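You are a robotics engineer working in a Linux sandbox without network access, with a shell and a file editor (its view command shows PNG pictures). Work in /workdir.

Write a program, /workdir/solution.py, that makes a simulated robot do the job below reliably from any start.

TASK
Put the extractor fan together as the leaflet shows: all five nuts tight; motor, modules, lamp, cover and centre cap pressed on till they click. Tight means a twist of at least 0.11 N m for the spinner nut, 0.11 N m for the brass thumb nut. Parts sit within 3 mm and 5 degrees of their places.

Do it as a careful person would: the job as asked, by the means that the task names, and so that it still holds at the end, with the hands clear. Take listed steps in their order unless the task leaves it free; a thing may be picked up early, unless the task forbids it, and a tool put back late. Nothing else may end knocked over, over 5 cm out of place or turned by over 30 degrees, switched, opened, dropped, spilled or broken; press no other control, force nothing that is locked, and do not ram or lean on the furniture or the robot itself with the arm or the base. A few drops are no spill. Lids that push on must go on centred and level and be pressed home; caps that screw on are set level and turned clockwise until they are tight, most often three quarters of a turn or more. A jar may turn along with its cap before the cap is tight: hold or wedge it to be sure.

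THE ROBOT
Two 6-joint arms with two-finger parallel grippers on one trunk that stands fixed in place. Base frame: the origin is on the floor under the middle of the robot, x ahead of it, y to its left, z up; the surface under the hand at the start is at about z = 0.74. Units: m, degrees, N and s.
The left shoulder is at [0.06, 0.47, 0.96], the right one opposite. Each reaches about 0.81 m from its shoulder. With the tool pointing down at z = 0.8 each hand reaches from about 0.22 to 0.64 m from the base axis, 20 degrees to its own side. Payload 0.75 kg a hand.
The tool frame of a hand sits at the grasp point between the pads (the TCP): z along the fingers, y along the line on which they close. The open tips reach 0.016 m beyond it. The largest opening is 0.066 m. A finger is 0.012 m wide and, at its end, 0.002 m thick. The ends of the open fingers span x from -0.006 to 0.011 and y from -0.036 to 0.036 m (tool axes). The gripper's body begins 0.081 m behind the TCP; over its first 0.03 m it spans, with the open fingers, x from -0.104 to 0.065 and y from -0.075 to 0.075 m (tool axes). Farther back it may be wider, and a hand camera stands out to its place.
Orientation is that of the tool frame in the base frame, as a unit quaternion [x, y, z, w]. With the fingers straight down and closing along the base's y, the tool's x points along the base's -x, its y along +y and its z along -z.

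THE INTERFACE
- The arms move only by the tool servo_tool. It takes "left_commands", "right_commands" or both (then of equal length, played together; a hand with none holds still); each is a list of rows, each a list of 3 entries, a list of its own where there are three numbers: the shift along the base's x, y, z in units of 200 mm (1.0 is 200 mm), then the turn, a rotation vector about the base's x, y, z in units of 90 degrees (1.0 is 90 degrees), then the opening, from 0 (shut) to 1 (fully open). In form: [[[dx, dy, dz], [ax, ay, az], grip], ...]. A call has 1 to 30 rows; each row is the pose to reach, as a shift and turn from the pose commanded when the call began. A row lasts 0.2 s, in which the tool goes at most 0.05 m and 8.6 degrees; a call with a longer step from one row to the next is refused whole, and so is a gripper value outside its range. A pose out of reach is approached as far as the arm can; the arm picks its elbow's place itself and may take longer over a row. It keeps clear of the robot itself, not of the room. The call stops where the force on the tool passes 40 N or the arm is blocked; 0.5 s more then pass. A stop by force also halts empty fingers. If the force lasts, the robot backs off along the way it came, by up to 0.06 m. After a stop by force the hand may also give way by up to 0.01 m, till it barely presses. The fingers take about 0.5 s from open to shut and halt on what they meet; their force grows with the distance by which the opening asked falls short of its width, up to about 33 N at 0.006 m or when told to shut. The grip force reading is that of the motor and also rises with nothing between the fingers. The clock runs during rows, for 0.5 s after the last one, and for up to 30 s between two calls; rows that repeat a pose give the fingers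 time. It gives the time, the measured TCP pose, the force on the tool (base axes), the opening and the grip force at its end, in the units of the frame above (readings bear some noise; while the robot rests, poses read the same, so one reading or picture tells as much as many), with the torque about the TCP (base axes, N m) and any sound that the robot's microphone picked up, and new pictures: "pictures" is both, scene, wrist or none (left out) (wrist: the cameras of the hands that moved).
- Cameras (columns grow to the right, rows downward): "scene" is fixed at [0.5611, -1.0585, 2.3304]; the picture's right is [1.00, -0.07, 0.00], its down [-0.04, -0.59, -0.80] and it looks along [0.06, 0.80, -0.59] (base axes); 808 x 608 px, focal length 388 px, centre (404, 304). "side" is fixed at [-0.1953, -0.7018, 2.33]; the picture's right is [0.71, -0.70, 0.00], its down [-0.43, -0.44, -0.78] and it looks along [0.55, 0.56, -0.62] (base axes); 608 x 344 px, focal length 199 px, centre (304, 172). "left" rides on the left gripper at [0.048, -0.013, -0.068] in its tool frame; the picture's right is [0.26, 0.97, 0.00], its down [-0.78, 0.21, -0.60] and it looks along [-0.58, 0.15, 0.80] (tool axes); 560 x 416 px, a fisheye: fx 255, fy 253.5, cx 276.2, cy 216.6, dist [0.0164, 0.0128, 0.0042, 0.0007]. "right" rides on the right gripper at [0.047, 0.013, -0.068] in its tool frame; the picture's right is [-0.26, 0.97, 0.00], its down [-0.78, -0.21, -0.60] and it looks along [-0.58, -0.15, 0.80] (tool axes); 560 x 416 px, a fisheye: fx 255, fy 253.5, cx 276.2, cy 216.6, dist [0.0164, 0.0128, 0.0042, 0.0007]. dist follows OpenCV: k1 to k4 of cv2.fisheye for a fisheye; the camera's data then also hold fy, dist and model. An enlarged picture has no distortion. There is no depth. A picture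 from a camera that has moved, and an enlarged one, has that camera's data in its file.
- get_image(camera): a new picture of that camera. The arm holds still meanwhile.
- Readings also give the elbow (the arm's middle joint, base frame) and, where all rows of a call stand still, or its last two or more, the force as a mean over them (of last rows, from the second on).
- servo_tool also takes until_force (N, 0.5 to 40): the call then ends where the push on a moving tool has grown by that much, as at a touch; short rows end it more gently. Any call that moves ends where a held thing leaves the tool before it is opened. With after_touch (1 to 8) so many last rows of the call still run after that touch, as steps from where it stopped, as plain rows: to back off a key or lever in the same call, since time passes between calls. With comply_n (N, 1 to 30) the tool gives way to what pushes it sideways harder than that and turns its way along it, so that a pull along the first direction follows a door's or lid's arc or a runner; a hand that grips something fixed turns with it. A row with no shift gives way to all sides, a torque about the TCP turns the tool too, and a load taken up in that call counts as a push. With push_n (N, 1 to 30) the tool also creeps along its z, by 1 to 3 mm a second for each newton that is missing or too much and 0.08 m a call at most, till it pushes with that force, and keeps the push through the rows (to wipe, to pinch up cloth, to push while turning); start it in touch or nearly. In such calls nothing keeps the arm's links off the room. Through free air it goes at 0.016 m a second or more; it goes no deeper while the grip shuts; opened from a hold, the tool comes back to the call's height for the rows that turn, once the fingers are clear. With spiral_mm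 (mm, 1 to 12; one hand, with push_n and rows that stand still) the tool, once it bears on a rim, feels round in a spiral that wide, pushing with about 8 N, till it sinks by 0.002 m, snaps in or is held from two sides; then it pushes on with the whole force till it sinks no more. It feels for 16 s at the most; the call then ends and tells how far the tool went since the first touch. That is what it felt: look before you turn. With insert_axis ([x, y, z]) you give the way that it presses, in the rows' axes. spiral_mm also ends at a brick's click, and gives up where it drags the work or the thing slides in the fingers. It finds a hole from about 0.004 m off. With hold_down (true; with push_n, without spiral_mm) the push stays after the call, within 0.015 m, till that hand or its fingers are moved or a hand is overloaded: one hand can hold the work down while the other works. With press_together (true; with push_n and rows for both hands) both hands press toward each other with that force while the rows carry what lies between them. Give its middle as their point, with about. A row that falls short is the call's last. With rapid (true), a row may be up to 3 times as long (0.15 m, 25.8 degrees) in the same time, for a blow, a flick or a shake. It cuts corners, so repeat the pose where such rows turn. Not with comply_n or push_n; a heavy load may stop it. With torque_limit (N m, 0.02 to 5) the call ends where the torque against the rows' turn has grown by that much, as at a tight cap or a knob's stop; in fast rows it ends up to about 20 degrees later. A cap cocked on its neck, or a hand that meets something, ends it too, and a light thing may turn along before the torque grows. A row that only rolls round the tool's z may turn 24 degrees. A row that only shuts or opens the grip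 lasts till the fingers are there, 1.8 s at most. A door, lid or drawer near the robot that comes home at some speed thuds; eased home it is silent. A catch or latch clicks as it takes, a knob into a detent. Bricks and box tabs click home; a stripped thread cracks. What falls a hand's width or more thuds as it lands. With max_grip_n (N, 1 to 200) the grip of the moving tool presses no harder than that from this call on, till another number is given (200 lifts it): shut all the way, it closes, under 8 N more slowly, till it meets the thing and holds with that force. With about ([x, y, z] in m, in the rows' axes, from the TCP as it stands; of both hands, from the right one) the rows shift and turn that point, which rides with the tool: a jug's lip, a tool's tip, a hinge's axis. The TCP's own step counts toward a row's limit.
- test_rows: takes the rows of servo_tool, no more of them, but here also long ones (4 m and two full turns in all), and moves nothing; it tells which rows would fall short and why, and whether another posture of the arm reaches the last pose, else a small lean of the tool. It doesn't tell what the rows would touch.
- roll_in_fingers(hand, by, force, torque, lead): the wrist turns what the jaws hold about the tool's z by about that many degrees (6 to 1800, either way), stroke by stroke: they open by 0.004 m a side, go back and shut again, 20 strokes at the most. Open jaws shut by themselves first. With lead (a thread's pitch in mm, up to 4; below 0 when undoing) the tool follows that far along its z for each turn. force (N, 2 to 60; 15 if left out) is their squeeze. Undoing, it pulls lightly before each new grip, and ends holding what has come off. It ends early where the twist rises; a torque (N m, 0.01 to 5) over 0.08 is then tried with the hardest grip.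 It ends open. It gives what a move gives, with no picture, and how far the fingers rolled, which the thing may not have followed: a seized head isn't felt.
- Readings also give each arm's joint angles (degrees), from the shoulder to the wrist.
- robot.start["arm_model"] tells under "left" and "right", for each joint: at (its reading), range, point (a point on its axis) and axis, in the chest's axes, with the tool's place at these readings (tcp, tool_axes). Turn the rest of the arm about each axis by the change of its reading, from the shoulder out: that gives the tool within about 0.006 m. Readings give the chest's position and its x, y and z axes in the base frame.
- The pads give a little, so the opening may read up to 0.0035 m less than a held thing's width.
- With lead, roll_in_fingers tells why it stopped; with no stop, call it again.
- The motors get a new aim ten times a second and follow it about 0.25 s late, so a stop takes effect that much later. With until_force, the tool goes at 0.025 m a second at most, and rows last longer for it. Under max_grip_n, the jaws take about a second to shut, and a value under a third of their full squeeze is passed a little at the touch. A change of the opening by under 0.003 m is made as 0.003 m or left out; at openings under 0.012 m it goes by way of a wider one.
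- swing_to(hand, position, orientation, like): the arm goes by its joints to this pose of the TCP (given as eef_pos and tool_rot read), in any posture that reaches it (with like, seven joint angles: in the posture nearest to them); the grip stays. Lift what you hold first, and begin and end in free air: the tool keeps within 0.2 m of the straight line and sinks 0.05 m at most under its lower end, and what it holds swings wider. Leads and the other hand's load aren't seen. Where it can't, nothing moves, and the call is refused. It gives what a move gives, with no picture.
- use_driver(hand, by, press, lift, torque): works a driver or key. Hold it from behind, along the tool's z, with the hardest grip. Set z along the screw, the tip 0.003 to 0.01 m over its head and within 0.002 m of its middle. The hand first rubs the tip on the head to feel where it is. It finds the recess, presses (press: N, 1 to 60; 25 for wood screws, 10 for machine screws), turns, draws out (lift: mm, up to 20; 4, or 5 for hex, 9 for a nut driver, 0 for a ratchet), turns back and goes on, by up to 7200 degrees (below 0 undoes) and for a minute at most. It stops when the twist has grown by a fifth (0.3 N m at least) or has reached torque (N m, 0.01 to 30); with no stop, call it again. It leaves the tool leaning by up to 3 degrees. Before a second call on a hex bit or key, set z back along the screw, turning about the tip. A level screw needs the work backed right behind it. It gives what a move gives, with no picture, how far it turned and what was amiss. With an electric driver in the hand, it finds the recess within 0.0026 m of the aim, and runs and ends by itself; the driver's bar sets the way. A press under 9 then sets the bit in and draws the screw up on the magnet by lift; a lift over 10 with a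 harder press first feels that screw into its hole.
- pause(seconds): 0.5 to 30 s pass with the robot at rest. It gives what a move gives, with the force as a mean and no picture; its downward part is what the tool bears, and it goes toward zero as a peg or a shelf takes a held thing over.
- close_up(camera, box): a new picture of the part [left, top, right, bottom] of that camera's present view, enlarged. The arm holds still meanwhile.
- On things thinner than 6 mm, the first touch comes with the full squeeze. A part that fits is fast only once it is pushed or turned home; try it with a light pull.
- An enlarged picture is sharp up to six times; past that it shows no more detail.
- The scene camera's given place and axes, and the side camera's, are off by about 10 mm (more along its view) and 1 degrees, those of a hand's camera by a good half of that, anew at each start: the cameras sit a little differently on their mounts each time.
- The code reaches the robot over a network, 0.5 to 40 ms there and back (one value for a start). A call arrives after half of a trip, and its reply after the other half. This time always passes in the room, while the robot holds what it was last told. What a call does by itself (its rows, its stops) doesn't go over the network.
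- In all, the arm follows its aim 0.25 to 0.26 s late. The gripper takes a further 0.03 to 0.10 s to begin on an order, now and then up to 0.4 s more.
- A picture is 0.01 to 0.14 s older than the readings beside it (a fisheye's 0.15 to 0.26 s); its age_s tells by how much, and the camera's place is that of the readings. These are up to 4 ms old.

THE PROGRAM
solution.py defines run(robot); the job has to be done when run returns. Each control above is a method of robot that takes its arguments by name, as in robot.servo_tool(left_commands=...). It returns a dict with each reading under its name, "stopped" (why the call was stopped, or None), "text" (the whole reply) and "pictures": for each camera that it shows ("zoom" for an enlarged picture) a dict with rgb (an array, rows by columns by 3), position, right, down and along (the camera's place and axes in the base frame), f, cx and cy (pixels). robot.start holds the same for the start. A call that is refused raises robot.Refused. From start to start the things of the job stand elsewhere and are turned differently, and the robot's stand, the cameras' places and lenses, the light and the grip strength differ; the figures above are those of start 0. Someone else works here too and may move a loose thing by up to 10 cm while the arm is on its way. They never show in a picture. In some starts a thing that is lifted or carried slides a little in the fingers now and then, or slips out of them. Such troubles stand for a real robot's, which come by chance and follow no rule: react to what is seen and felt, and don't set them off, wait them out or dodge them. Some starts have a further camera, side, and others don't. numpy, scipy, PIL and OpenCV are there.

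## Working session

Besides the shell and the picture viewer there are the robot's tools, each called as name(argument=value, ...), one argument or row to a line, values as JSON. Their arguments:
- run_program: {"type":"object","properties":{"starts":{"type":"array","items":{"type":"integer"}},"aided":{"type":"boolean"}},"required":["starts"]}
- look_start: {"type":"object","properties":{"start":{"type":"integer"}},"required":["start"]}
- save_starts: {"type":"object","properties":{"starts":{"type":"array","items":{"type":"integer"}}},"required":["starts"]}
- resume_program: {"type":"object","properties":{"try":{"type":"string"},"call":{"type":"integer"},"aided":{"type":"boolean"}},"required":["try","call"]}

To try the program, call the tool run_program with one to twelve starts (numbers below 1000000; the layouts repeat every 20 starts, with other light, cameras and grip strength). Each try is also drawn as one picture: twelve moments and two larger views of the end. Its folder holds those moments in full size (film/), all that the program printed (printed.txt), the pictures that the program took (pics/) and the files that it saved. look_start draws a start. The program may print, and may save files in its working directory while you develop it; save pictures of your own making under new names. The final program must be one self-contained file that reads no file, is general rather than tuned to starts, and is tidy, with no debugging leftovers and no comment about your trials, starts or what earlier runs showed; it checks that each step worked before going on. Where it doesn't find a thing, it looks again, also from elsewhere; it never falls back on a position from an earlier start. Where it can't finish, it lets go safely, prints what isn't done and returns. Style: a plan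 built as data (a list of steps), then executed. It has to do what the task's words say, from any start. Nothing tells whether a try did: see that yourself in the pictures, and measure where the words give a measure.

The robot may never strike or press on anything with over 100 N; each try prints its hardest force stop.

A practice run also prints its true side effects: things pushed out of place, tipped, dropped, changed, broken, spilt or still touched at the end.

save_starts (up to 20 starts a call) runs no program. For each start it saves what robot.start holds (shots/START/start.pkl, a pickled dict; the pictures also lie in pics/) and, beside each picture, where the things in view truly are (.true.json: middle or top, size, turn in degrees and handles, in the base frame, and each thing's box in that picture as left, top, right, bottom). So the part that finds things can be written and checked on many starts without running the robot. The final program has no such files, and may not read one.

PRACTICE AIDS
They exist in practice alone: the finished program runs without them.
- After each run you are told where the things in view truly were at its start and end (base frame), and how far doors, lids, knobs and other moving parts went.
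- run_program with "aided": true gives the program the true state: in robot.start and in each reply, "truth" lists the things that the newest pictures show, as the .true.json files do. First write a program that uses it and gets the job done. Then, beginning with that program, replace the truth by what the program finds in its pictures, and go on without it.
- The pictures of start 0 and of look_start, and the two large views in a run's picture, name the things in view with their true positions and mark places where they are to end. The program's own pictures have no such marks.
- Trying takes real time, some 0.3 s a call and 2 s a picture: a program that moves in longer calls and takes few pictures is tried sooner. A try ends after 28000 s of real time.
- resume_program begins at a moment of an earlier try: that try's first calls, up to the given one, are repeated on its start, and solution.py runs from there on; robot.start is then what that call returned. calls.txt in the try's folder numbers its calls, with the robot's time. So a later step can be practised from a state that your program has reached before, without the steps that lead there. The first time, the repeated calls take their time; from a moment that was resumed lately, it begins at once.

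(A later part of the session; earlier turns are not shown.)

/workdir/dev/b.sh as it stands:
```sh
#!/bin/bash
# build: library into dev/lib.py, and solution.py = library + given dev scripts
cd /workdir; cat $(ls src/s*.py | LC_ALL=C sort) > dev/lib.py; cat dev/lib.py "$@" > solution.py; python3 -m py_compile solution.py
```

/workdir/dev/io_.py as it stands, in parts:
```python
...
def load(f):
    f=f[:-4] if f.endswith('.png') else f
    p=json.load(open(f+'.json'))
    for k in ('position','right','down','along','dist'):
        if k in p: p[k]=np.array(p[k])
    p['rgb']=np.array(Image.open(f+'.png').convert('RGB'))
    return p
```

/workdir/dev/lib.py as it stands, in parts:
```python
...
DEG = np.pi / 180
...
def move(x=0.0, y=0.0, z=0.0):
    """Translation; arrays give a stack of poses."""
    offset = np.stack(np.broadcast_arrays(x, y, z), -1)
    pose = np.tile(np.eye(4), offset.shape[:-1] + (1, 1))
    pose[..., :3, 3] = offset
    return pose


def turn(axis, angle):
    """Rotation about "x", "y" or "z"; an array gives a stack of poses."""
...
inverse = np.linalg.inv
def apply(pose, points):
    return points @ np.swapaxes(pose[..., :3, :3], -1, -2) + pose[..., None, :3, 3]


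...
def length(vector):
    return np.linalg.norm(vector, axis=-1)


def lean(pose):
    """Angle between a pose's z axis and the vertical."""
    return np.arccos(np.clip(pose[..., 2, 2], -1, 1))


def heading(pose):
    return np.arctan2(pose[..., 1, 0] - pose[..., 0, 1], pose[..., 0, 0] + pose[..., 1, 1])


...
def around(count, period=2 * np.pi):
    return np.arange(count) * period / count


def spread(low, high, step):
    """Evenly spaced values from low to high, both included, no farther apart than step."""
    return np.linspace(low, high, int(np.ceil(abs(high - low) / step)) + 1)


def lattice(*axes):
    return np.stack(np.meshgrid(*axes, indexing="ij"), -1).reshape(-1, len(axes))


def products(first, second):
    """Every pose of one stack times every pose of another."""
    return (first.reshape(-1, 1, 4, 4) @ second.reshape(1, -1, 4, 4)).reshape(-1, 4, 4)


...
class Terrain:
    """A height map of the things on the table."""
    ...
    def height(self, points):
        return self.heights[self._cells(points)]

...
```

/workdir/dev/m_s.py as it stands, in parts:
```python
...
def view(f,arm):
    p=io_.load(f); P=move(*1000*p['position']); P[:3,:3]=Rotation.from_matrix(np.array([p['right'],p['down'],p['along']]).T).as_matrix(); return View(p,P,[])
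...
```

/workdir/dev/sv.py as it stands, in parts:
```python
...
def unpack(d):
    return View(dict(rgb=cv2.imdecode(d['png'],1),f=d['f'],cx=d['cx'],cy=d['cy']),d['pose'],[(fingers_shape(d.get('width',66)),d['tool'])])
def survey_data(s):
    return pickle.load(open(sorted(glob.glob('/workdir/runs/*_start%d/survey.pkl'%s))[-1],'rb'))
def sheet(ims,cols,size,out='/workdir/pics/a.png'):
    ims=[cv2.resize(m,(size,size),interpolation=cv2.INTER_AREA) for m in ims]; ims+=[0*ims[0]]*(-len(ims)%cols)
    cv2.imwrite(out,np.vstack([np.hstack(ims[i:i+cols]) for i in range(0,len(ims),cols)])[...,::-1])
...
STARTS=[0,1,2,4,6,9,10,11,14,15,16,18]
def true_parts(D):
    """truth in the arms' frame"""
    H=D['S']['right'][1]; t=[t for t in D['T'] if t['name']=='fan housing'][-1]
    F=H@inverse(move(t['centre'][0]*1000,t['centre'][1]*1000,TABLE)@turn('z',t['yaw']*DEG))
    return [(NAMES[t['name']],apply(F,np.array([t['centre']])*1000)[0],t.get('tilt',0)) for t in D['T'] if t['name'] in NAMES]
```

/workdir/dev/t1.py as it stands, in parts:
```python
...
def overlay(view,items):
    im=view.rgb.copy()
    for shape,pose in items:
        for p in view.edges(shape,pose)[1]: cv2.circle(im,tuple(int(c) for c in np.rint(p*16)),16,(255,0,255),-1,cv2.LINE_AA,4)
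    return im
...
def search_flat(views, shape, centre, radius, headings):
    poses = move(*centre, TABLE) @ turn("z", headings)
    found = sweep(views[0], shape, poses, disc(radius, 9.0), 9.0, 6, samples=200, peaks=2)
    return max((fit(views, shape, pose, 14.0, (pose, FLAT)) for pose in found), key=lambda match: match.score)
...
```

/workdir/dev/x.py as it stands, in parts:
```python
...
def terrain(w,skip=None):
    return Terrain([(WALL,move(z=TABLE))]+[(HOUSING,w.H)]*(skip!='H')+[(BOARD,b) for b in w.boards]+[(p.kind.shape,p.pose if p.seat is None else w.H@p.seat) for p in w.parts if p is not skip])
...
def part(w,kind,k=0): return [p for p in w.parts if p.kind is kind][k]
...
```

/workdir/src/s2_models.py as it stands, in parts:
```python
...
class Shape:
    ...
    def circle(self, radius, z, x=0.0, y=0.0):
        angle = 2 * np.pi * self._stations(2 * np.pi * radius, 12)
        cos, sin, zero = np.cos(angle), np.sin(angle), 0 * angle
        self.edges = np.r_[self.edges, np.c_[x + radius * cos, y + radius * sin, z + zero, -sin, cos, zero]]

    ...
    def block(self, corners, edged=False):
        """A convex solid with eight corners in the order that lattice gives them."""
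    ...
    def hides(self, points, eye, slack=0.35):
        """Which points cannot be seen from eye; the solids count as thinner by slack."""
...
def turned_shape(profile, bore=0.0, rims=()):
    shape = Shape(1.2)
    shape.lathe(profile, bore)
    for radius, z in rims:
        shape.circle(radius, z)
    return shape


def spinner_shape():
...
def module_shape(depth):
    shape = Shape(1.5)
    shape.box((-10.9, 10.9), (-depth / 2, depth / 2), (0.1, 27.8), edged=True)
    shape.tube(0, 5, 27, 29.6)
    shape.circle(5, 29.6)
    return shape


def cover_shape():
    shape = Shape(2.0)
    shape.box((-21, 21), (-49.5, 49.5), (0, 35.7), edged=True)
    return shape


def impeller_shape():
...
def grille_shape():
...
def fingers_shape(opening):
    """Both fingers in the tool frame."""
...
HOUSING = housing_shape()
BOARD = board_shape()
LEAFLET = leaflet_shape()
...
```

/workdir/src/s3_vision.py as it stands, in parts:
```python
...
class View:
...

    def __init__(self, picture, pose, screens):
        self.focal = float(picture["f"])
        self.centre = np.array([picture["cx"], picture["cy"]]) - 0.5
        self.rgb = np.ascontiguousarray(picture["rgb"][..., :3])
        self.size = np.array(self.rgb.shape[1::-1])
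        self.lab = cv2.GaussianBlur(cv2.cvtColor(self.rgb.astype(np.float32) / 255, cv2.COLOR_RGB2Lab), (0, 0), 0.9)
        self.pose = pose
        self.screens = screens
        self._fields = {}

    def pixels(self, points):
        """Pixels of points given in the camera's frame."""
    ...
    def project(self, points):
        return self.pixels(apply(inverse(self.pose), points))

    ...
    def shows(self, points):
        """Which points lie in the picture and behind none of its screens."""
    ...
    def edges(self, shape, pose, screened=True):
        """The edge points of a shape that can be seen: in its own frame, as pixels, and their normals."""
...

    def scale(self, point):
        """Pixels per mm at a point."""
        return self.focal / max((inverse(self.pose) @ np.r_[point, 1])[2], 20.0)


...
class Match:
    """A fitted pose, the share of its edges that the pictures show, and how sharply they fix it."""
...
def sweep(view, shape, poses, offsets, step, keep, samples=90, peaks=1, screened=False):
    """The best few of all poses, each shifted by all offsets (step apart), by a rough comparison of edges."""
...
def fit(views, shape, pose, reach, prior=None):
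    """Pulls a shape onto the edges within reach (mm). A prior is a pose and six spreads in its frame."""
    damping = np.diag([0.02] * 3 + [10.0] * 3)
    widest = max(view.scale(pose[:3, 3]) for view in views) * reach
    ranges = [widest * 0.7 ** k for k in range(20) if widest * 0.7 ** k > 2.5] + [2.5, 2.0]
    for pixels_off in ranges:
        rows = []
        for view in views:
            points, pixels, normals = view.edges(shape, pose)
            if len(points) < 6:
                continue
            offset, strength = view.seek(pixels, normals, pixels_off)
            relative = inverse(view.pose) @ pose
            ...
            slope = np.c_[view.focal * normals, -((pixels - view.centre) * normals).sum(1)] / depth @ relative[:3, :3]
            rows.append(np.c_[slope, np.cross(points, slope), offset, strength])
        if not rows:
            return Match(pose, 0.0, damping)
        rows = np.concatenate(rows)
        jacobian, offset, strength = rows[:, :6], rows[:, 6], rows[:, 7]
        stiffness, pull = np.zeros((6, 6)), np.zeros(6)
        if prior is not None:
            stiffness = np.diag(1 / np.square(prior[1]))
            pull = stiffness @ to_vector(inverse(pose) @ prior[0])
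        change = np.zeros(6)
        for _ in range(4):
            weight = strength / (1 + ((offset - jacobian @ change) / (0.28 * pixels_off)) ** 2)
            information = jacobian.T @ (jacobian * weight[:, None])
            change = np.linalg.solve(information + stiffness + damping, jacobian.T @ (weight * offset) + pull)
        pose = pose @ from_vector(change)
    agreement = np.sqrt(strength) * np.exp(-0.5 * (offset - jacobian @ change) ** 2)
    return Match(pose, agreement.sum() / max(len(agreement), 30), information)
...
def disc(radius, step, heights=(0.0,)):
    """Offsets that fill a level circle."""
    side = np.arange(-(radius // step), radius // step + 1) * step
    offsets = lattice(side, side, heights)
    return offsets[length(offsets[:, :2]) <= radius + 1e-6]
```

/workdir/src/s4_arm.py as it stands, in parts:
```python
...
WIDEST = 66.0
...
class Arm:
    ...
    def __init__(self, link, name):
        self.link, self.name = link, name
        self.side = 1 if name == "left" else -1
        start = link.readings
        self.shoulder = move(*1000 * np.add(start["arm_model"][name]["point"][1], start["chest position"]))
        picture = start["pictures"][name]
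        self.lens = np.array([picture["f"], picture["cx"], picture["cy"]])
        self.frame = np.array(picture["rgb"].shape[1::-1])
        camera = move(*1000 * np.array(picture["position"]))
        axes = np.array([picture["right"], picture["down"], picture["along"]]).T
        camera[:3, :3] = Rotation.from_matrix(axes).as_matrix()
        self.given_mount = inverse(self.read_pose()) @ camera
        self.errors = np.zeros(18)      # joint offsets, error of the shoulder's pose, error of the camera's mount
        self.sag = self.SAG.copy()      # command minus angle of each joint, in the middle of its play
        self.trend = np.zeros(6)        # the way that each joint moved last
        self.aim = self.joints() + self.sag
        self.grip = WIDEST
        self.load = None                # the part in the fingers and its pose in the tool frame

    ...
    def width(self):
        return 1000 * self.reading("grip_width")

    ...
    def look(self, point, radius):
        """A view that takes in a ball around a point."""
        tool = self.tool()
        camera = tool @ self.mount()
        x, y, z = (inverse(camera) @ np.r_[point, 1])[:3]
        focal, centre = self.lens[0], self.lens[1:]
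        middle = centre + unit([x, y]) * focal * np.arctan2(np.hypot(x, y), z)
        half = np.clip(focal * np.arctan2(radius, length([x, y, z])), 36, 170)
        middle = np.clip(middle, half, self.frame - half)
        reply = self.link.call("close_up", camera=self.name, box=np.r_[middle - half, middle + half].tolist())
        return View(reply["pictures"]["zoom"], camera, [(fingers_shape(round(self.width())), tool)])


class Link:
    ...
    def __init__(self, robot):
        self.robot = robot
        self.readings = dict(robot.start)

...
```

```bash
cd /workdir; cat > src/s2_parts.py <<'E'
# A paint is a list of boxes in (log red/green, log blue/green, log brightness), less those of the grey mats.
BLUE = (((-1.0, 0.05, -3), (-0.18, 0.5, 2)),)
GREEN = (((-1.2, -0.9, -3), (-0.15, -0.15, 2)),)
RED = (((0.7, -0.45, -3), (3.0, 0.3, 2)),)
ORANGE = (((0.24, -1.5, -3), (0.9, -0.42, 2)),)
BRASS = (((0.04, -1.5, -3), (0.42, -0.39, 2)),)
SHINING_BRASS = BRASS + (((-0.02, -0.4, 0.42), (0.16, 0.02, 2)),)
BLACK = (((-0.1, -0.2, -3), (0.22, 0.1, -0.28)),)
WHITE = (((-0.01, -0.13, 0.17), (0.13, 0.04, 2)),)
GREY = WHITE + (((0.025, -0.1, -0.8), (0.11, 0.04, 2)),)

UPRIGHT, LYING, UPSIDE_DOWN = 0.0, np.pi / 2, np.pi


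@dataclass(eq=False)
class Kind:
    """One sort of part. Its frame has z up and the origin under its middle when it is the right way up."""
    name: str
    shape: Shape
    symmetry: int       # how many headings look alike; 0 for a round part
    widths: tuple       # across x and across y, where the fingers may hold it
    tips: float         # height of the fingertips on it
    waist: float        # height of the middle of the sides that the fingers may hold
    rests: tuple        # the leans at which it can come to rest
    coats: tuple        # paint, between which heights, and the share of it that has to show

    def __post_init__(self):
        skin = self.shape.skin
        self.height = skin[:, 2].max()
        self.radius = length(skin[:, :2]).max()
        self.hull = skin[np.unique(np.round(skin / max(3, self.radius / 8)), axis=0, return_index=True)[1]]
        self.spins = turn("z", around(self.symmetry or 24))
        self.patches = [skin[(skin[:, 2] >= low) & (skin[:, 2] <= high)] for _, low, high, _ in self.coats]
        self.patches = [points[::len(points) // 300 + 1] for points in self.patches]

    def middle(self, pose):
        return (pose @ move(z=self.waist))[..., :3, 3]


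ANY_WAY = (UPRIGHT, LYING, UPSIDE_DOWN)
BRASS_COATS = ((BRASS, -1, 15, 0.2), (SHINING_BRASS, -1, 15, 0.75))
MOTOR = Kind("motor", turned_shape([(20, 1.5), (20, 16), (20, 24), (20, 28.5), (18.5, 30), (6, 30), (6, 31), (3, 31),
                                    (3, 62), (2, 63)]),
             0, (40, 40), 15, 16, (UPRIGHT, LYING), ((GREY + ORANGE, 1, 31, 0.7),))
IMPELLER = Kind("impeller", impeller_shape(), 5, (34, 34), 14.5, 12, (UPRIGHT,), ((BLUE, -1, 25, 0.7),))
SPINNER = Kind("spinner nut", spinner_shape(), 0, (24, 24), 3.5, 6.5, ANY_WAY, ((BLACK, -1, 19, 0.6),))
LAMP = Kind("lamp", turned_shape([(7, 0.3), (7, 12), (7, 22), (5, 24)]),
            0, (14, 14), 11, 12, (UPRIGHT, LYING), ((RED, 13, 25, 0.7), (BLACK, -1, 10, 0.3)))
SENSOR = Kind("humidity sensor", module_shape(21.8), 4, (22, 22), 13, 14, ANY_WAY,
              ((ORANGE, -1, 26, 0.75), (WHITE, 29, 30, 0.4)))
TIMER = Kind("timer", module_shape(33.8), 2, (22, 34), 13, 14, ANY_WAY, ((GREEN, -1, 26, 0.75), (WHITE, 29, 30, 0.4)))
COVER = Kind("terminal cover", cover_shape(), 2, (42, None), 20, 18, (UPRIGHT,), ((GREY, -1, 36, 0.7),))
GRILLE = Kind("grille", grille_shape(), 4, (42, 42), 9, 12, (UPRIGHT,), ((WHITE, 2, 24, 0.35),))
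NUT = Kind("thumb nut", turned_shape([(10, 0.55), (10, 11.45), (9.45, 12)], 2.95, [(2.95, 12), (4, 0)]),
           0, (20, 20), 3.5, 6, ANY_WAY, BRASS_COATS)
CAP = Kind("centre cap", turned_shape([(15.7, 0), (15.7, 5.4), (21, 5.6), (21, 12), (19, 14)]),
           0, (42, 42), 7, 9, ANY_WAY, BRASS_COATS)


E
python3 - <<'E'
import re
p='/workdir/src/s3_vision.py'; s=open(p).read()
s=s.replace('''    def __init__(self, picture, pose, screens):
''','''    def __init__(self, picture, pose, screens, neutral):
''').replace('''        self.screens = screens
        self._fields = {}
''','''        self.screens = screens
        self.neutral = neutral
        self._fields, self._paints = {}, {}
''').replace('''    def scale(self, point):
''','''    def tones(self):
        """The picture in the terms that paints are given in."""
        red, green, blue = np.moveaxis(np.log(cv2.GaussianBlur(self.rgb.astype(np.float32), (0, 0), 1.0) + 6), -1, 0)
        return np.dstack([red - green, blue - green, (red + green + blue) / 3]) - np.float32(self.neutral)

    def sample(self, image, points):
        columns, rows = np.clip(np.rint(self.project(points)).astype(int), 0, self.size - 1).T
        return image[rows, columns]

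    def painted(self, paint, points):
        """Which points fall on a pixel of a paint."""
        if paint not in self._paints:
            tones = self.tones()
            self._paints[paint] = np.any([cv2.inRange(tones, low, high) for low, high in paint], axis=0)
        return self.sample(self._paints[paint], points)

    def scale(self, point):
''')
open(p,'w').write(s)
p='/workdir/src/s4_arm.py'; s=open(p).read()
s=s.replace('''[(fingers_shape(round(self.width())), tool)])''','''[(fingers_shape(round(self.width())), tool)], self.neutral)''').replace('''        self.grip = WIDEST
''','''        self.neutral = np.zeros(3)      # the mats' colour in this camera
        self.grip = WIDEST
''')
open(p,'w').write(s)
E
cat > src/s5b_find.py <<'E'
# ------------------------------------------------------------------------------ finding parts

def resting_poses(kind, point, terrain):
    """The ways in which a part may rest with its middle over a point, or lean on a step of the terrain there."""
    reach = min(kind.radius, 45) + 5
    rim = np.c_[np.cos(around(24)), np.sin(around(24)), np.zeros(24)]
    ground, near, far = (terrain.height(point + rim * radius) for radius in (1, 7, reach))
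    spins = turn("z", np.arange(0, 360 / kind.symmetry, np.clip(600 / kind.radius, 6, 15)) * DEG if kind.symmetry else [0])
    flat = [spins] + [turn("x", np.pi) @ spins] * (UPSIDE_DOWN in kind.rests)
    if LYING in kind.rests:
        faces = turn("z", around(2, np.pi) if kind.symmetry == 2 else [0])
        flat.append(products(turn("z", around(20)), turn("x", LYING) @ faces))
    levels = [np.median(ground)] + [level for level in (near.min(), near.max()) if abs(level - np.median(ground)) > 5]
    groups = [(np.concatenate(flat), level) for level in levels]
    if 5 < np.ptp(far) < 15:
        x, y, _ = (far - far.mean()) @ rim
        uphill = turn("z", np.arctan2(y, x))
        leans = np.array([0.4, 0.75]) * min(np.arctan2(12, kind.radius), 45 * DEG)
        groups.append((products(uphill @ turn("y", -leans) @ inverse(uphill), spins), far.min()))
    poses = []
    for attitudes, level in groups:
        attitudes = attitudes @ move(z=-kind.waist)
        poses.append(move(point[0], point[1], level - apply(attitudes, kind.hull)[..., 2].min(1)) @ attitudes)
    return np.concatenate(poses)


def rate(view, kind, match):
    """Lowers a match's score for paint that is missing, for what is out of sight and for an unlikely lean."""
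    eye = (inverse(match.pose) @ view.pose)[:3, 3]
    score = match.score * (1.0 if lean(match.pose) < 50 * DEG else 0.93)
    for index, (points, (paint, _, _, needed)) in enumerate(zip(kind.patches, kind.coats)):
        facing = points[~kind.shape.hides(points, eye)]
        facing = apply(match.pose, facing * [0.9, 0.9, 1])
        shown = facing[view.shows(facing)]
        if index == 0:
            score *= np.sqrt(len(shown) / max(len(facing), 1))
        if len(shown) > 0.1 * len(points):
            score *= 0.2 + 0.8 * min(1, view.painted(paint, shown).mean() / needed)
    return Match(match.pose, score, match.information)


def examine(view, kind, poses, radius):
    """The best match of a part within radius of any of the poses."""
    step = np.clip(kind.radius / 8, 1.3, 3.0)
    found = sweep(view, kind.shape, poses, disc(radius, step), step, 7, samples=70, screened=True)
    found += [pose @ move(z=kind.height) @ turn("x", np.pi) for pose in found[:2] if abs(lean(pose) - LYING) < 0.1]
    spreads = [25, 25, 2.0, 0.06, 0.06, 1]
    matches = []
    for pose in found:
        level = move(*kind.middle(pose))
        matches.append(rate(view, kind, fit([view], kind.shape, pose, 1.5 * step, (pose, spreads, level))))
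    return max(matches, key=lambda match: match.score)


def spot(view, kinds, terrain, zone):
    """Candidates for the kinds of parts on a zone of the table, from patches of their paint: (kind, match) pairs."""
    cell = 2.5
    xs, ys = (np.arange(low, high, cell) for low, high in zone)
    points = lattice(xs, ys, [0.0])
    points[:, 2] = terrain.height(points)
    shown = view.shows(points + [0, 0, 10]) & (length(points - view.pose[:3, 3]) < 480)
    candidates = []
    for kind in kinds:
        patch = np.zeros(len(points), np.float32)
        patch[shown] = view.painted(kind.coats[0][0], points[shown] + [0, 0, min(0.7 * kind.height, 28)])
        size = min(kind.radius, 50) / cell
        narrow, wide = (cv2.GaussianBlur(patch.reshape(len(xs), len(ys)), (0, 0), share * size) for share in (0.55, 1.3))
        blobs = (narrow - 0.7 * wide).ravel()
        for _ in range(5 if kind is NUT else 3):
            if blobs.max() < 0.2 * kind.coats[0][3]:
                break
            point = points[blobs.argmax()]
            blobs[length(points - point) < 1.5 * kind.radius] = 0
            candidates.append((kind, examine(view, kind, resting_poses(kind, point, terrain), 5 + 0.4 * kind.radius)))
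    return candidates


E
python3 - <<'E'
p='/workdir/src/s3_vision.py'; s=open(p).read()
s=s.replace('''    """Pulls a shape onto the edges within reach (mm). A prior is a pose and six spreads in its frame."""''','''    """Pulls a shape onto the edges within reach (mm).

    A prior is a pose and six spreads, which hold in its own frame or in a frame that is given third.
    """''')
s=s.replace('''            stiffness = np.diag(1 / np.square(prior[1]))
''','''            frame = inverse(prior[2]) @ prior[0] if len(prior) > 2 else np.eye(4)
            lever = np.cross(frame[:3, 3], frame[:3, :3].T).T
            scaled = np.block([[frame[:3, :3], lever], [np.zeros((3, 3)), frame[:3, :3]]]) / np.array(prior[1])[:, None]
            stiffness = scaled.T @ scaled
''')
open(p,'w').write(s)
E
sed -i 's/\[(fingers_shape(d.get(.width.,66)),d\[.tool.\])\])/[(fingers_shape(d.get("width",66)),d["tool"])],d.get("neutral",np.zeros(3)))/' dev/sv.py; grep -n "def unpack" -A1 dev/sv.py
cat > dev/t4.py <<'E'
from t3 import *
_,B=pickle.load(open('col.pkl','rb'))
LEFT=[GRILLE,IMPELLER,MOTOR,SPINNER,NUT]; RIGHT=[COVER,CAP,TIMER,SENSOR,LAMP,NUT]; ims=[]
for s in map(int,sys.argv[1:]) if sys.argv[1:] else STARTS:
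    D=survey_data(s); P=true_parts(D); H=D['S']['right'][1]; T=Terrain([(BOARD,B[s,'left']),(BOARD,B[s,'right']),(HOUSING,H)])
    for arm,kinds in(('left',LEFT),('right',RIGHT)):
        t0=time.time(); b=B[s,arm]; v=unpack([d for d in D['V'] if d['tag']=='board' and d['arm']==arm][0])
        G=apply(b,lattice(spread(-120,120,8),spread(-135,135,8),[9])); neutral=np.median(v.sample(v.tones(),G[v.shows(G)]),0); C=[]
        zone=((b[0,3]-190,b[0,3]+230),(b[1,3]-240,b[1,3]+240))
        for d in D['V']:
            if d['tag']!='near' or d['arm']!=arm: continue
            v=unpack({**d,'neutral':neutral}); v.screens.append((HOUSING,H)); C+=[(k,m,v) for k,m in spot(v,kinds,T,zone)]
        out=[]
        for k in kinds:
            Q=[(c,t) for kk,c,t in P if kk is k and abs(c[1]-b[1,3])<260]; mine=[(m,v) for kk,m,v in C if kk is k]
            near=lambda m,c:length(k.middle(m.pose)[:2]-c[:2])<14+k.radius*.3
            false=max([m.score for m,v in mine if not any(near(m,c) for c,t in Q)],default=0)
            for c,t in Q:
                m,v=max([(m,v) for m,v in mine if near(m,c)],key=lambda e:e[0].score,default=(None,None))
                if m is None: out.append('%s MISSING'%k.name[-5:]); continue
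                l=lean(m.pose)/DEG; bad=abs(l-t)>12 or m.score<false+.1
                out.append('%s %.2f/%.2f'%(k.name[:5],m.score,false)+(' [%d:%d]'%(t,l) if t or bad else '')+'!'*int(bad))
                if bad or t>40:
                    u=v.project(k.middle(m.pose)[None])[0]; r=(k.radius+14)*v.scale(c); M=np.array([[80/r,0,80-80*u[0]/r],[0,80/r,80-80*u[1]/r]]); im=cv2.warpAffine(v.rgb,M,(160,160))
                    for p in v.edges(k.shape,m.pose)[1]@M[:,:2].T+M[:,2]: cv2.circle(im,tuple(int(x) for x in np.rint(p*16)),12,(255,0,255),-1,cv2.LINE_AA,4)
                    cv2.putText(im,'%d %d:%d'%(s,t,l),(2,12),0,.45,(0,0,255)); ims.append(im)
        print(s,'%.0fs'%(time.time()-t0),len(C),' | '.join(out),flush=True)
sheet(ims,10,160)
E
dev/b.sh; cd dev; rm -f ../pics/a.png; time python3 t4.py
```

```text
4:def unpack(d):
5-    return View(dict(rgb=cv2.imdecode(d['png'],1),f=d['f'],cx=d['cx'],cy=d['cy']),d['pose'],[(fingers_shape(d.get("width",66)),d["tool"])],d.get("neutral",np.zeros(3)))
0 7s 61 grill 0.83/0.21 | impel 0.73/0.00 | motor 0.61/0.44 | spinn 0.72/0.48 | thumb 0.72/0.07 | thumb 0.63/0.07 [90:90]
0 5s 62 termi 0.70/0.55 | centr 0.67/0.17 [23:22] | timer 0.80/0.00 | humid 0.80/0.24 | lamp 0.67/0.00 | thumb 0.71/0.36 | thumb 0.68/0.36
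1 4s 40 grill 0.71/0.08 | impel 0.69/0.00 | motor 0.58/0.41 | spinn 0.68/0.38 | thumb 0.64/0.00 [33:30] | thumb 0.36/0.00 [0:91]!
1 4s 53 termi 0.65/0.47 | centr 0.68/0.17 | timer 0.73/0.00 | humid 0.84/0.00 | lamp 0.75/0.47 | thumb 0.75/0.43 | thumb 0.60/0.43
2 5s 46 grill 0.80/0.24 | impel 0.75/0.00 | motor 0.60/0.50 | spinn 0.78/0.44 | thumb 0.75/0.02 | thumb 0.73/0.02 [37:34]
2 3s 36 termi 0.77/0.33 | centr 0.71/0.17 [21:21] | timer 0.50/0.00 [90:92] | humid 0.86/0.26 | lamp 0.75/0.00 | thumb 0.35/0.44 [0:1]! | thumb 0.75/0.44
4 5s 43 grill 0.75/0.20 [7:6] | impel 0.71/0.00 | motor 0.67/0.50 | spinn 0.74/0.41 [28:21] | thumb 0.71/0.00 | thumb 0.75/0.00
4 4s 56 termi 0.70/0.48 [10:10] | centr 0.55/0.17 | timer 0.78/0.00 [29:27] | humid 0.69/0.17 [0:15]! | lamp 0.77/0.00 | thumb 0.67/0.38 | thumb 0.64/0.38
6 5s 48 grill 0.77/0.24 | impel 0.70/0.00 | motor 0.46/0.45 [0:0]! | spinn 0.69/0.49 | thumb 0.71/0.00 | thumb 0.72/0.00
6 3s 44 termi 0.75/0.49 | centr 0.76/0.26 | timer 0.82/0.00 | humid 0.72/0.00 [90:90] | lamp 0.26/0.00 [0:87]! | thumb 0.74/0.38 | thumb 0.76/0.38
9 4s 44 grill 0.75/0.10 | impel 0.73/0.00 | motor 0.64/0.46 [17:16] | spinn 0.79/0.31 | thumb 0.70/0.00 | thumb 0.74/0.00
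9 4s 47 termi 0.77/0.45 | centr 0.71/0.37 | timer 0.79/0.00 | humid 0.79/0.30 | lamp 0.67/0.00 | thumb 0.73/0.39 | thumb 0.72/0.39 [35:35]
10 5s 45 grill 0.72/0.18 | impel 0.72/0.00 | motor 0.59/0.41 | r nut MISSING | thumb 0.71/0.00 | thumb 0.75/0.00
10 3s 46 termi 0.73/0.38 [9:9] | centr 0.66/0.19 | timer 0.68/0.00 [90:89] | humid 0.82/0.11 | lamp 0.74/0.00 | thumb 0.67/0.39 | thumb 0.64/0.39
11 4s 45 grill 0.81/0.17 | impel 0.76/0.00 | motor MISSING | spinn 0.79/0.47 | thumb 0.74/0.07 | thumb 0.56/0.07 [90:90]
11 4s 52 termi 0.69/0.26 [8:8] | centr 0.62/0.25 | timer 0.81/0.00 | humid 0.70/0.32 [90:88] | lamp 0.74/0.00 | thumb 0.69/0.40 | thumb 0.66/0.40
14 5s 46 grill 0.80/0.21 [5:5] | impel 0.75/0.00 | motor 0.60/0.47 | spinn 0.74/0.42 | thumb 0.74/0.00 | thumb 0.69/0.00
14 4s 49 termi 0.76/0.35 [9:8] | centr 0.62/0.21 | timer 0.72/0.00 [90:89] | humid 0.78/0.00 | lamp 0.63/0.00 [90:88] | thumb 0.74/0.46 | thumb 0.77/0.46
15 5s 47 grill 0.81/0.24 | impel 0.73/0.00 | motor 0.60/0.42 | spinn 0.72/0.53 | thumb 0.66/0.00 [33:31] | thumb 0.76/0.00
15 4s 57 termi 0.72/0.28 | centr 0.69/0.19 | timer 0.72/0.00 | humid 0.78/0.21 | lamp 0.55/0.02 | thumb 0.67/0.45 | thumb 0.65/0.45
16 4s 47 grill 0.78/0.24 [6:5] | impel 0.75/0.00 | motor 0.54/0.42 | spinn 0.79/0.34 | thumb 0.74/0.00 | thumb 0.76/0.00
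16 5s 60 termi 0.71/0.42 | centr 0.73/0.26 | timer 0.82/0.00 | humid 0.74/0.43 [90:89] | lamp 0.75/0.30 | thumb 0.76/0.49 | thumb 0.70/0.49
18 4s 44 grill 0.80/0.23 | impel 0.68/0.00 [11:10] | motor MISSING | spinn 0.70/0.52 | thumb 0.62/0.00 | thumb 0.73/0.00
18 4s 52 termi 0.73/0.46 | centr 0.66/0.18 | timer 0.77/0.54 | humid 0.80/0.11 | lamp 0.73/0.00 | thumb 0.55/0.38 [90:90] | thumb 0.73/0.38
real	1m43.345s
user	1m54.644s
sys	0m0.180s
```

View /workdir/pics/a.png

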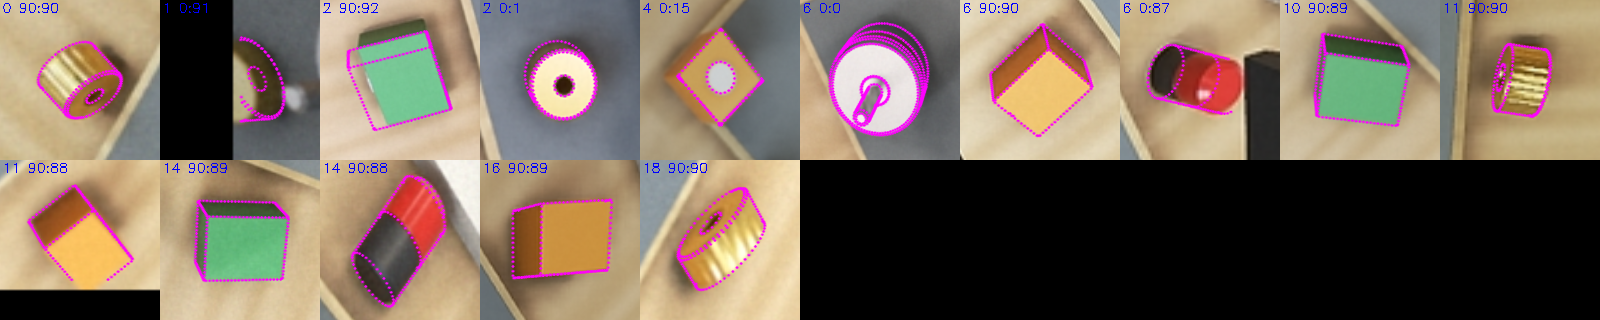

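```bash
cd /workdir/dev; python3 - <<'E'
s=open('t4.py').read()
s=s.replace("            for c,t in Q:\n","""            if false>.36: ims2.append(crop(k,*[(m,v) for m,v in mine if m.score==false][0],'%d %s %.2f'%(s,k.name[:5],false)))
            for c,t in Q:
""").replace("ims=[]\n","""ims=[]; ims2=[]
def crop(k,m,v,tag):
    c=k.middle(m.pose); u=v.project(c[None])[0]; r=(k.radius+14)*v.scale(c); M=np.array([[80/r,0,80-80*u[0]/r],[0,80/r,80-80*u[1]/r]]); im=cv2.warpAffine(v.rgb,M,(160,160))
    for p in v.edges(k.shape,m.pose)[1]@M[:,:2].T+M[:,2]: cv2.circle(im,tuple(int(x) for x in np.rint(p*16)),12,(255,0,255),-1,cv2.LINE_AA,4)
    cv2.putText(im,tag,(2,12),0,.45,(0,0,255)); return im
""")+"if ims2: sheet(ims2,10,160,'/workdir/pics/b.png')\n"
open('t4.py','w').write(s)
E
rm -f ../pics/b.png; python3 t4.py 0 2 6 10 15 16 18 >/dev/null
```

```text
(no output)
```

View /workdir/pics/b.png

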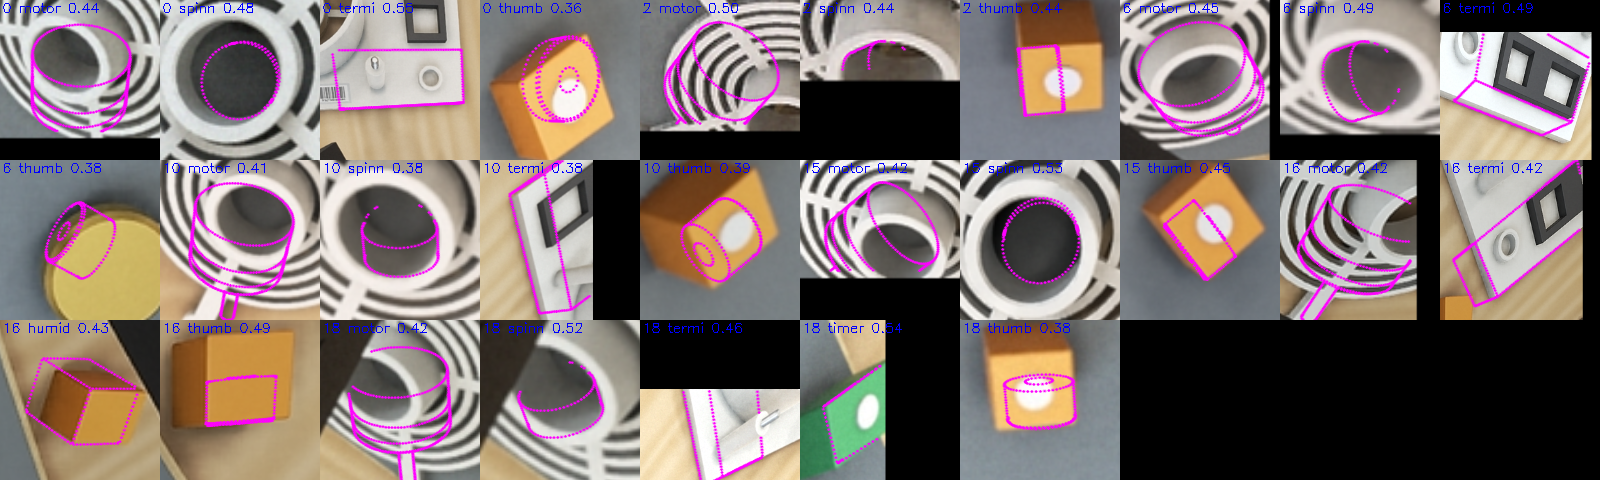

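```bash
cd /workdir; python3 - <<'E'
p='/workdir/src/s5b_find.py'; s=open(p).read()
a=s.index('def resting_poses'); b=s.index('def rate')
s=s[:a]+'''def resting_poses(kind, point, terrain):
    """The ways in which a part may rest with its middle over a point or lean on a step there, in groups."""
    rim = np.c_[np.cos(around(24)), np.sin(around(24)), np.zeros(24)]
    under, near, far = (terrain.height(point + rim * radius) for radius in (1, 7, min(kind.radius, 45) + 5))
    spins = turn("z", np.arange(0, 360 / kind.symmetry, np.clip(600 / kind.radius, 6, 12)) * DEG if kind.symmetry else [0])
    faces = turn("z", [0, np.pi / 2] if kind.symmetry == 2 else [0])
    attitudes = {UPRIGHT: spins, LYING: products(turn("z", around(24)), turn("x", LYING) @ faces),
                 UPSIDE_DOWN: turn("x", np.pi) @ spins}
    levels = [np.median(under)] + [level for level in (near.min(), near.max()) if abs(level - np.median(under)) > 5]
    groups = [(attitudes[rest], level) for rest in kind.rests for level in levels]
    if 5 < np.ptp(far) < 15:
        x, y, _ = (far - far.mean()) @ rim
        uphill = turn("z", np.arctan2(y, x))
        leans = np.array([0.4, 0.75]) * min(np.arctan2(12, kind.radius), 45 * DEG)
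        groups.append((products(uphill @ turn("y", -leans) @ inverse(uphill), spins), far.min()))
    groups = [(poses @ move(z=-kind.waist), level) for poses, level in groups]
    return [move(point[0], point[1], level - apply(poses, kind.hull)[..., 2].min(1)) @ poses for poses, level in groups]


'''+s[b:]
a=s.index('def examine'); b=s.index('def spot')
s=s[:a]+'''def examine(view, kind, groups, radius):
    """The best match of a part within radius of the poses; each group of them gets its chance."""
    step = np.clip(kind.radius / 8, 1.3, 3.0)
    found = []
    for poses in groups:
        found += sweep(view, kind.shape, poses, disc(radius, step), step, 3, 70, 2 if len(poses) < 3 else 1, screened=True)
    found += [pose @ move(z=kind.height) @ turn("x", np.pi) for pose in found if abs(lean(pose) - LYING) < 0.1]
    spreads = [25, 25, 2.0, 0.06, 0.06, 1]
    return max((rate(view, kind, fit([view], kind.shape, pose, 1.5 * step, (pose, spreads, move(*kind.middle(pose)))))
                for pose in found), key=lambda match: match.score)


'''+s[b:]
s=s.replace("5 + 0.4 * kind.radius)))","8 + 0.35 * kind.radius)))").replace("if blobs.max() < 0.2 * kind.coats[0][3]:","if blobs.max() < 0.25 * kind.coats[0][3]:")
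open(p,'w').write(s)
p='/workdir/src/s2_parts.py'; s=open(p).read()
s=s.replace("(BRASS, -1, 15, 0.2)","(BRASS, -1, 15, 0.1)").replace('''        self.hull =''','''        self.core = np.ptp(skin[:, :2], axis=0).min() / 2
        self.hull =''')
open(p,'w').write(s)
E
dev/b.sh; cd dev; (python3 t4.py 1 2 4 6 11 15 16 18 | cut -c1-190 > /tmp/t4.txt &) ; cat > t2.py <<'E'
from t1 import *
import copy
def plain(v):
    v=copy.copy(v); v._fields={}; v.lab=cv2.GaussianBlur(cv2.cvtColor(cv2.medianBlur(cv2.morphologyEx(v.rgb,cv2.MORPH_CLOSE,np.ones((9,9))),9).astype(np.float32)/255,cv2.COLOR_RGB2Lab),(0,0),.9); return v
ims=[]
for s in STARTS:
    D=survey_data(s); V=[unpack(d) for d in D['V'] if d['tag'] in('leaflet',)]+[unpack(d) for d in D['V'] if d['tag'] in('housing','board')]; H=D['S']['right'][1]
    if not V: continue
    W=[plain(v) for v in V]; m=search_flat(W,LEAFLET,(720,55),170,np.arange(-20,21,4)*DEG); print(s,len(V),'%.2f'%m.score,m.pose[:2,3],'%.0f'%(heading(m.pose)/DEG),[t['centre'] for t in D['T'] if 'leaf' in t['name']])
    ims+=[overlay(v,[(LEAFLET,m.pose)]) for v in V[:2]]
sheet(ims,6,266,'/workdir/pics/b.png')
E
rm -f ../pics/b.png; python3 t2.py; sleep 75; cat /tmp/t4.txt
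```

```text
0 3 0.56 [725.1   50.21] -6 [[0.732, 0.058, 0.873]]
1 5 0.28 [755.03 -17.53] -15 []
2 5 0.34 [696.34 172.05] -1 [[0.698, 0.182, 0.873]]
4 3 0.48 [733.08 172.2 ] 16 [[0.741, 0.167, 0.873]]
6 5 0.34 [738.57  -7.25] 6 []
9 5 0.34 [788.86 -65.5 ] -1 []
10 5 0.38 [743.33 -96.74] -3 []
11 5 0.38 [741.18 -25.65] -3 []
14 5 0.27 [730.36 -67.66] 2 []
15 5 0.38 [739.07 -61.85] -5 []
16 5 0.33 [684.13  98.88] -2 [[0.689, 0.111, 0.873]]
18 5 0.38 [751.26 152.  ] 6 []
```

View /workdir/pics/b.png

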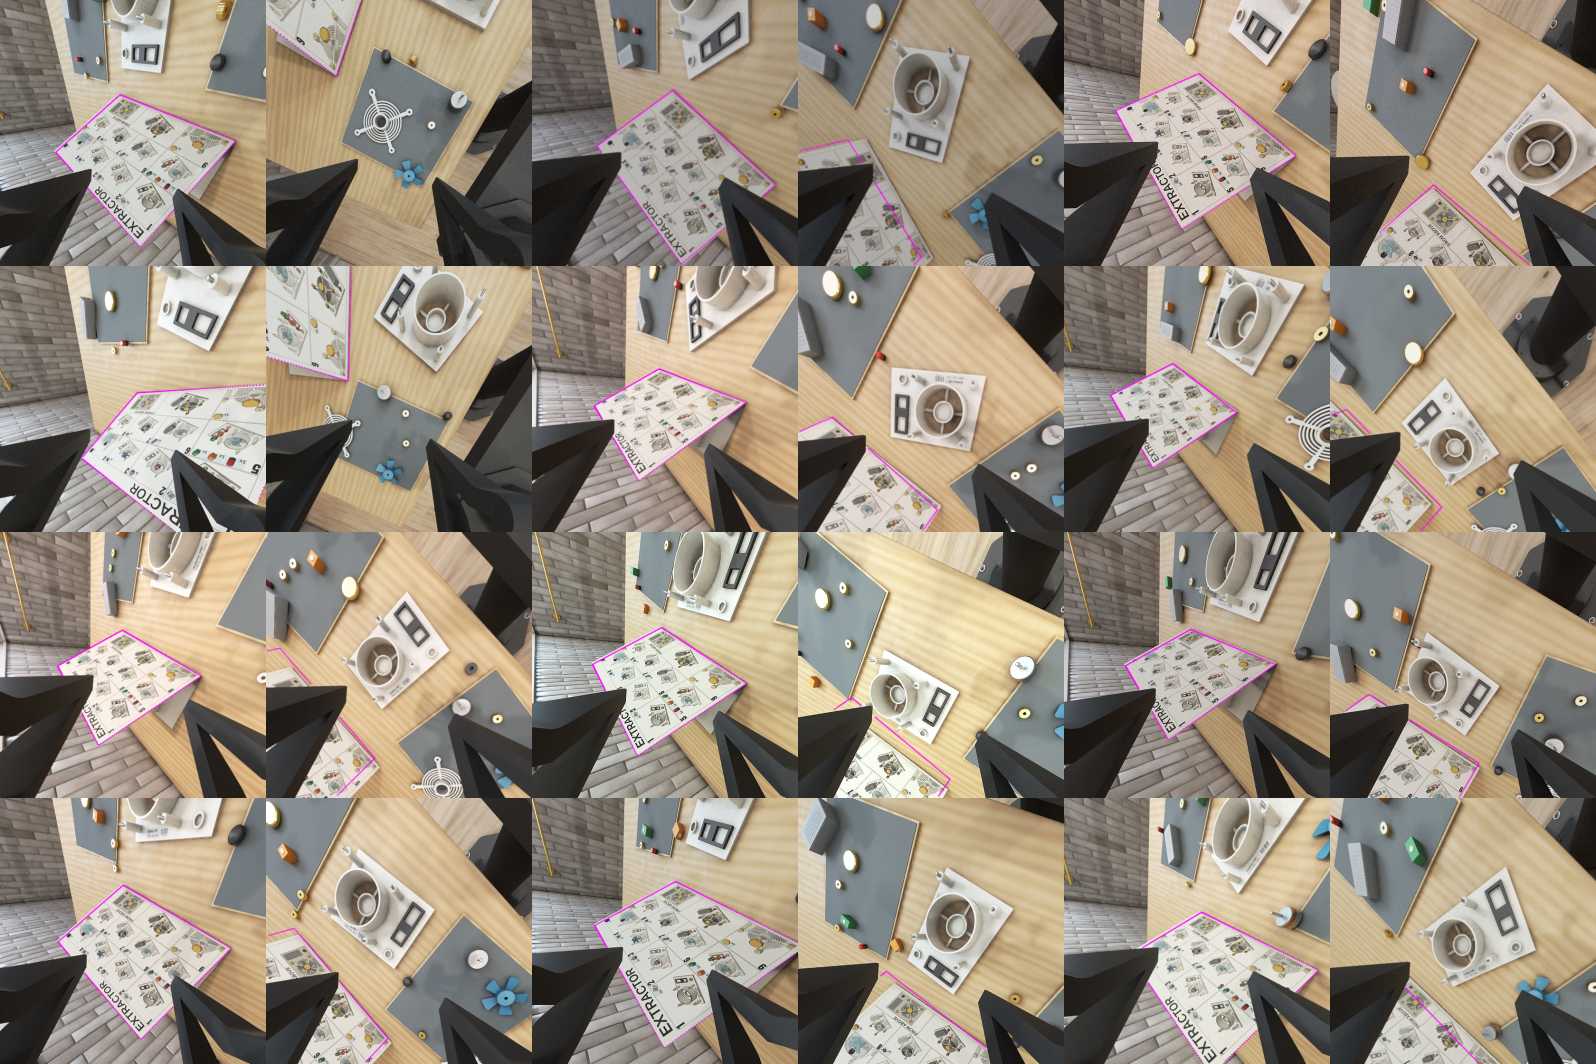

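```bash
sleep 20; cat /tmp/t4.txt; cd /workdir; cat dev/e2[0-2].py dev/e19.py | cut -c1-330; grep -l "duct\|wall" dev/e*.py; cat dev/e5.py | cut -c1-300
```

```text
1 6s 40 grill 0.71/0.08 | impel 0.69/0.00 | motor 0.58/0.37 | spinn 0.68/0.39 | thumb 0.64/0.00 [33:30] | thumb 0.45/0.00
1 5s 51 termi 0.65/0.47 | centr 0.78/0.17 | timer 0.73/0.00 | humid 0.84/0.00 | lamp 0.75/0.00 | thumb 0.76/0.42 | thumb 0.60/0.42
2 7s 47 grill 0.80/0.23 | impel 0.74/0.00 | motor 0.60/0.50 | spinn 0.78/0.45 | thumb 0.75/0.03 | thumb 0.73/0.03 [37:34]
2 4s 35 termi 0.77/0.33 | centr 0.71/0.19 [21:21] | timer 0.52/0.00 [90:177]! | humid 0.86/0.31 | lamp 0.75/0.00 | thumb 0.47/0.43 [0:1]! | thumb 0.75/0.43
4 6s 44 grill 0.75/0.18 [7:6] | impel 0.71/0.00 | motor 0.67/0.47 | spinn 0.74/0.41 [28:21] | thumb 0.71/0.00 | thumb 0.75/0.00
4 7s 54 termi 0.70/0.48 [10:10] | centr 0.68/0.17 | timer 0.78/0.00 [29:27] | humid 0.69/0.24 [0:15]! | lamp 0.77/0.00 | thumb 0.67/0.40 | thumb 0.64/0.40
6 6s 48 grill 0.77/0.22 | impel 0.70/0.00 | motor 0.47/0.44 [0:6]! | spinn 0.69/0.49 | thumb 0.73/0.00 | thumb 0.72/0.00
6 5s 46 termi 0.75/0.49 | centr 0.76/0.24 | timer 0.82/0.00 | humid 0.72/0.00 [90:90] | lamp 0.24/0.00 | thumb 0.74/0.49 | thumb 0.76/0.49
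11 6s 44 grill 0.81/0.17 | impel 0.76/0.00 | motor MISSING | spinn 0.79/0.47 | thumb 0.74/0.12 | thumb 0.56/0.12 [90:90]
11 6s 50 termi 0.69/0.26 [8:8] | centr 0.67/0.27 | timer 0.81/0.00 | humid 0.70/0.18 [90:88] | lamp 0.76/0.00 | thumb 0.69/0.40 | thumb 0.66/0.40
15 6s 49 grill 0.81/0.24 | impel 0.73/0.00 | motor 0.60/0.40 | spinn 0.76/0.53 | thumb 0.66/0.00 [33:31] | thumb 0.76/0.00
15 7s 55 termi 0.71/0.25 | centr 0.69/0.19 | timer 0.72/0.00 | humid 0.78/0.18 | lamp 0.55/0.02 | thumb 0.67/0.42 | thumb 0.65/0.42
16 6s 47 grill 0.78/0.24 [6:5] | impel 0.75/0.00 | motor 0.54/0.41 | spinn 0.78/0.34 | thumb 0.74/0.00 | thumb 0.76/0.00
16 7s 54 termi 0.71/0.42 | centr 0.77/0.26 | timer 0.82/0.00 | humid 0.74/0.44 [90:89] | lamp 0.75/0.27 | thumb 0.76/0.47 | thumb 0.70/0.47
18 5s 44 grill 0.80/0.23 | impel 0.68/0.00 [11:10] | motor MISSING | spinn 0.70/0.47 | thumb 0.62/0.00 | thumb 0.73/0.00
18 6s 50 termi 0.73/0.46 | centr 0.66/0.25 | timer 0.77/0.00 | humid 0.80/0.13 | lamp 0.71/0.00 | thumb 0.55/0.40 [90:90] | thumb 0.73/0.40
def run(robot):
    w=setup(robot,'039_start0/nut_snug'); L,R=w.arms; L.link.readings.pop('heard',None); p=L.load[0]
    try: L._send([L.aim+np.r_[0,0,0,0,0,5*k*DEG] for k in range(1,30)],0,torque_limit=.22)
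    except Trouble as t: print(t,L.reading('moment'),L.joints()[5]/DEG)
    L.reset_aim(); release(w,L,p,move(*STUDS[1],69)); check(w,L,p); park(L,terrain(w)); seek_housing(w,R); save(w,'nut_done')
    p=part(w,CAP); seat=move(DUCT_X,0,82.6); close_look(w,R,p); seat=seat@pick(w,R,p,seat,20); goal=hover(w,R,p,seat,5.4); save(w,'cap_hover')
    insert(w,R,seat,5.4); release(w,R,p,seat); check(w,R,p); tr(w,['brass centre cap']); save(w,'cap')
def run(robot):
    w=setup(robot,'041_start0/cap'); L,R=w.arms; R.link.readings.pop('heard',None); p=part(w,CAP)
    R.set_grip(18); t=R.tool(); goal=move(*((w.H@move(DUCT_X,0,84+14))[:3,3]-(t@move(2,0,16))[:3,3]))@t; glide(R,move(z=8)@goal,6); R.load=(p,move(2,0,16)); seat=move(DUCT_X,0,98)
    lower(w,R,seat,2.,11); lower(w,R,seat,3.,33); R.reset_aim(); R.load=None; glide(R,move(z=50)@R.tool()); R.set_grip(66); tr(w,['brass centre cap']); check(w,R,p)
def run(robot):
    w=setup(robot,'038_start0/nut_hover'); L,R=w.arms; p,held=L.load; seat=move(*STUDS[1],69); part(w,GRILLE).seat=move(DUCT_X-.2,-.4,64.5)@turn('z',np.pi)
    for k,off in enumerate(((0,0),(1.5,0),(0,1.5),(-1.5,0),(0,-1.5),(2,2),(-2.5,-1))):
        glide(L,move(z=22)@L.tool()); inhand(w,L,seat,'t%d'%k); trial(w,L,seat,10,off,limit=11,spiral=0); inhand(w,L,seat,'u%d'%k)
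def run(robot):
    w=setup(robot,'039_start0/nut_snug'); L,R=w.arms; L.link.readings.pop('heard',None)
    def info(k):
        r=w.link.call('get_image',camera='scene'); t=max((t for t in r['truth'] if 'nut' in t['name']),key=lambda t:t['centre'][2]); h=[t for t in r['truth'] if 'housing' in t['name']][0]; print(k,t['yaw'],t['centre'][2],h['yaw'],L.joints()[5]/DEG)
    for j in range(5):
        log=[]
        for k in range(10):
            L._send([L.aim+np.r_[0,0,0,0,0,5*DEG]],1); log.append('%.2f%s'%(L.reading('moment')[2],L.link.readings.pop('heard','')))
        print(' '.join(log)); info(j)
    log=[]
    for k in range(12):
        L._send([L.aim-np.r_[0,0,0,0,0,3*DEG]],1); log.append('%.2f%s'%(L.reading('moment')[2],L.link.readings.pop('heard','')))
    print(' '.join(log)); info('back')
dev/e10.py
dev/e7.py
dev/e8.py
def run(robot):
    x=X(robot)
    H=np.array([0.356,-0.01,0.77])
    rng=np.random.default_rng(1)
    def shot(h):
        x.call('pause',seconds=0.6); x.img(h)
    h='right'
    x.goto(h,[0.36,-0.06,0.875],Rz(40)@DOWN,it=1,grip=1); shot(h)
    for d,n in (([0,0,-2],14),([0,0,2],14),([0,0,-2],10),([2,0,0],8),([-2,0,0],8),([0,2,0],8),([0,-2,0],8)):
        for i in range(n):
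            x.shift(h,np.array(d)/1000,hold=3)
            if i%2: x.img(h)
    for w,n in (([0,0,1],5),([0,0,-1],5),([1,0,0],6),([-1,0,0],6),([0,1,0],6),([0,-1,0],6)):
        for i in range(n):
            x.shift(h,[0,0,0],np.radians(w),hold=3)
            if i%2: x.img(h)
    for h,o,sg in (('right','left',-1),('left','right',1)):
        x.goto(o,[0.30,-0.35*sg,0.98],DOWN,it=1)
        for i in range(22):
            R=Rz(-sg*rng.uniform(-10,110))@Ry(rng.uniform(-25,5))@Rx(rng.uniform(-12,12))@DOWN
            for k in range(100):
                P=H-R@np.array([rng.uniform(-.07,.03),rng.uniform(-.08,.08),rng.uniform(.1,.2)])
                w=P-0.2*R[:,2]
                if np.linalg.norm(w-[.06,.47*sg,.96])<0.585 and P[2]>0.87: break
            else: continue
            x.goto(h,P,R,it=1,hold=3); shot(h)
    x.save()
```

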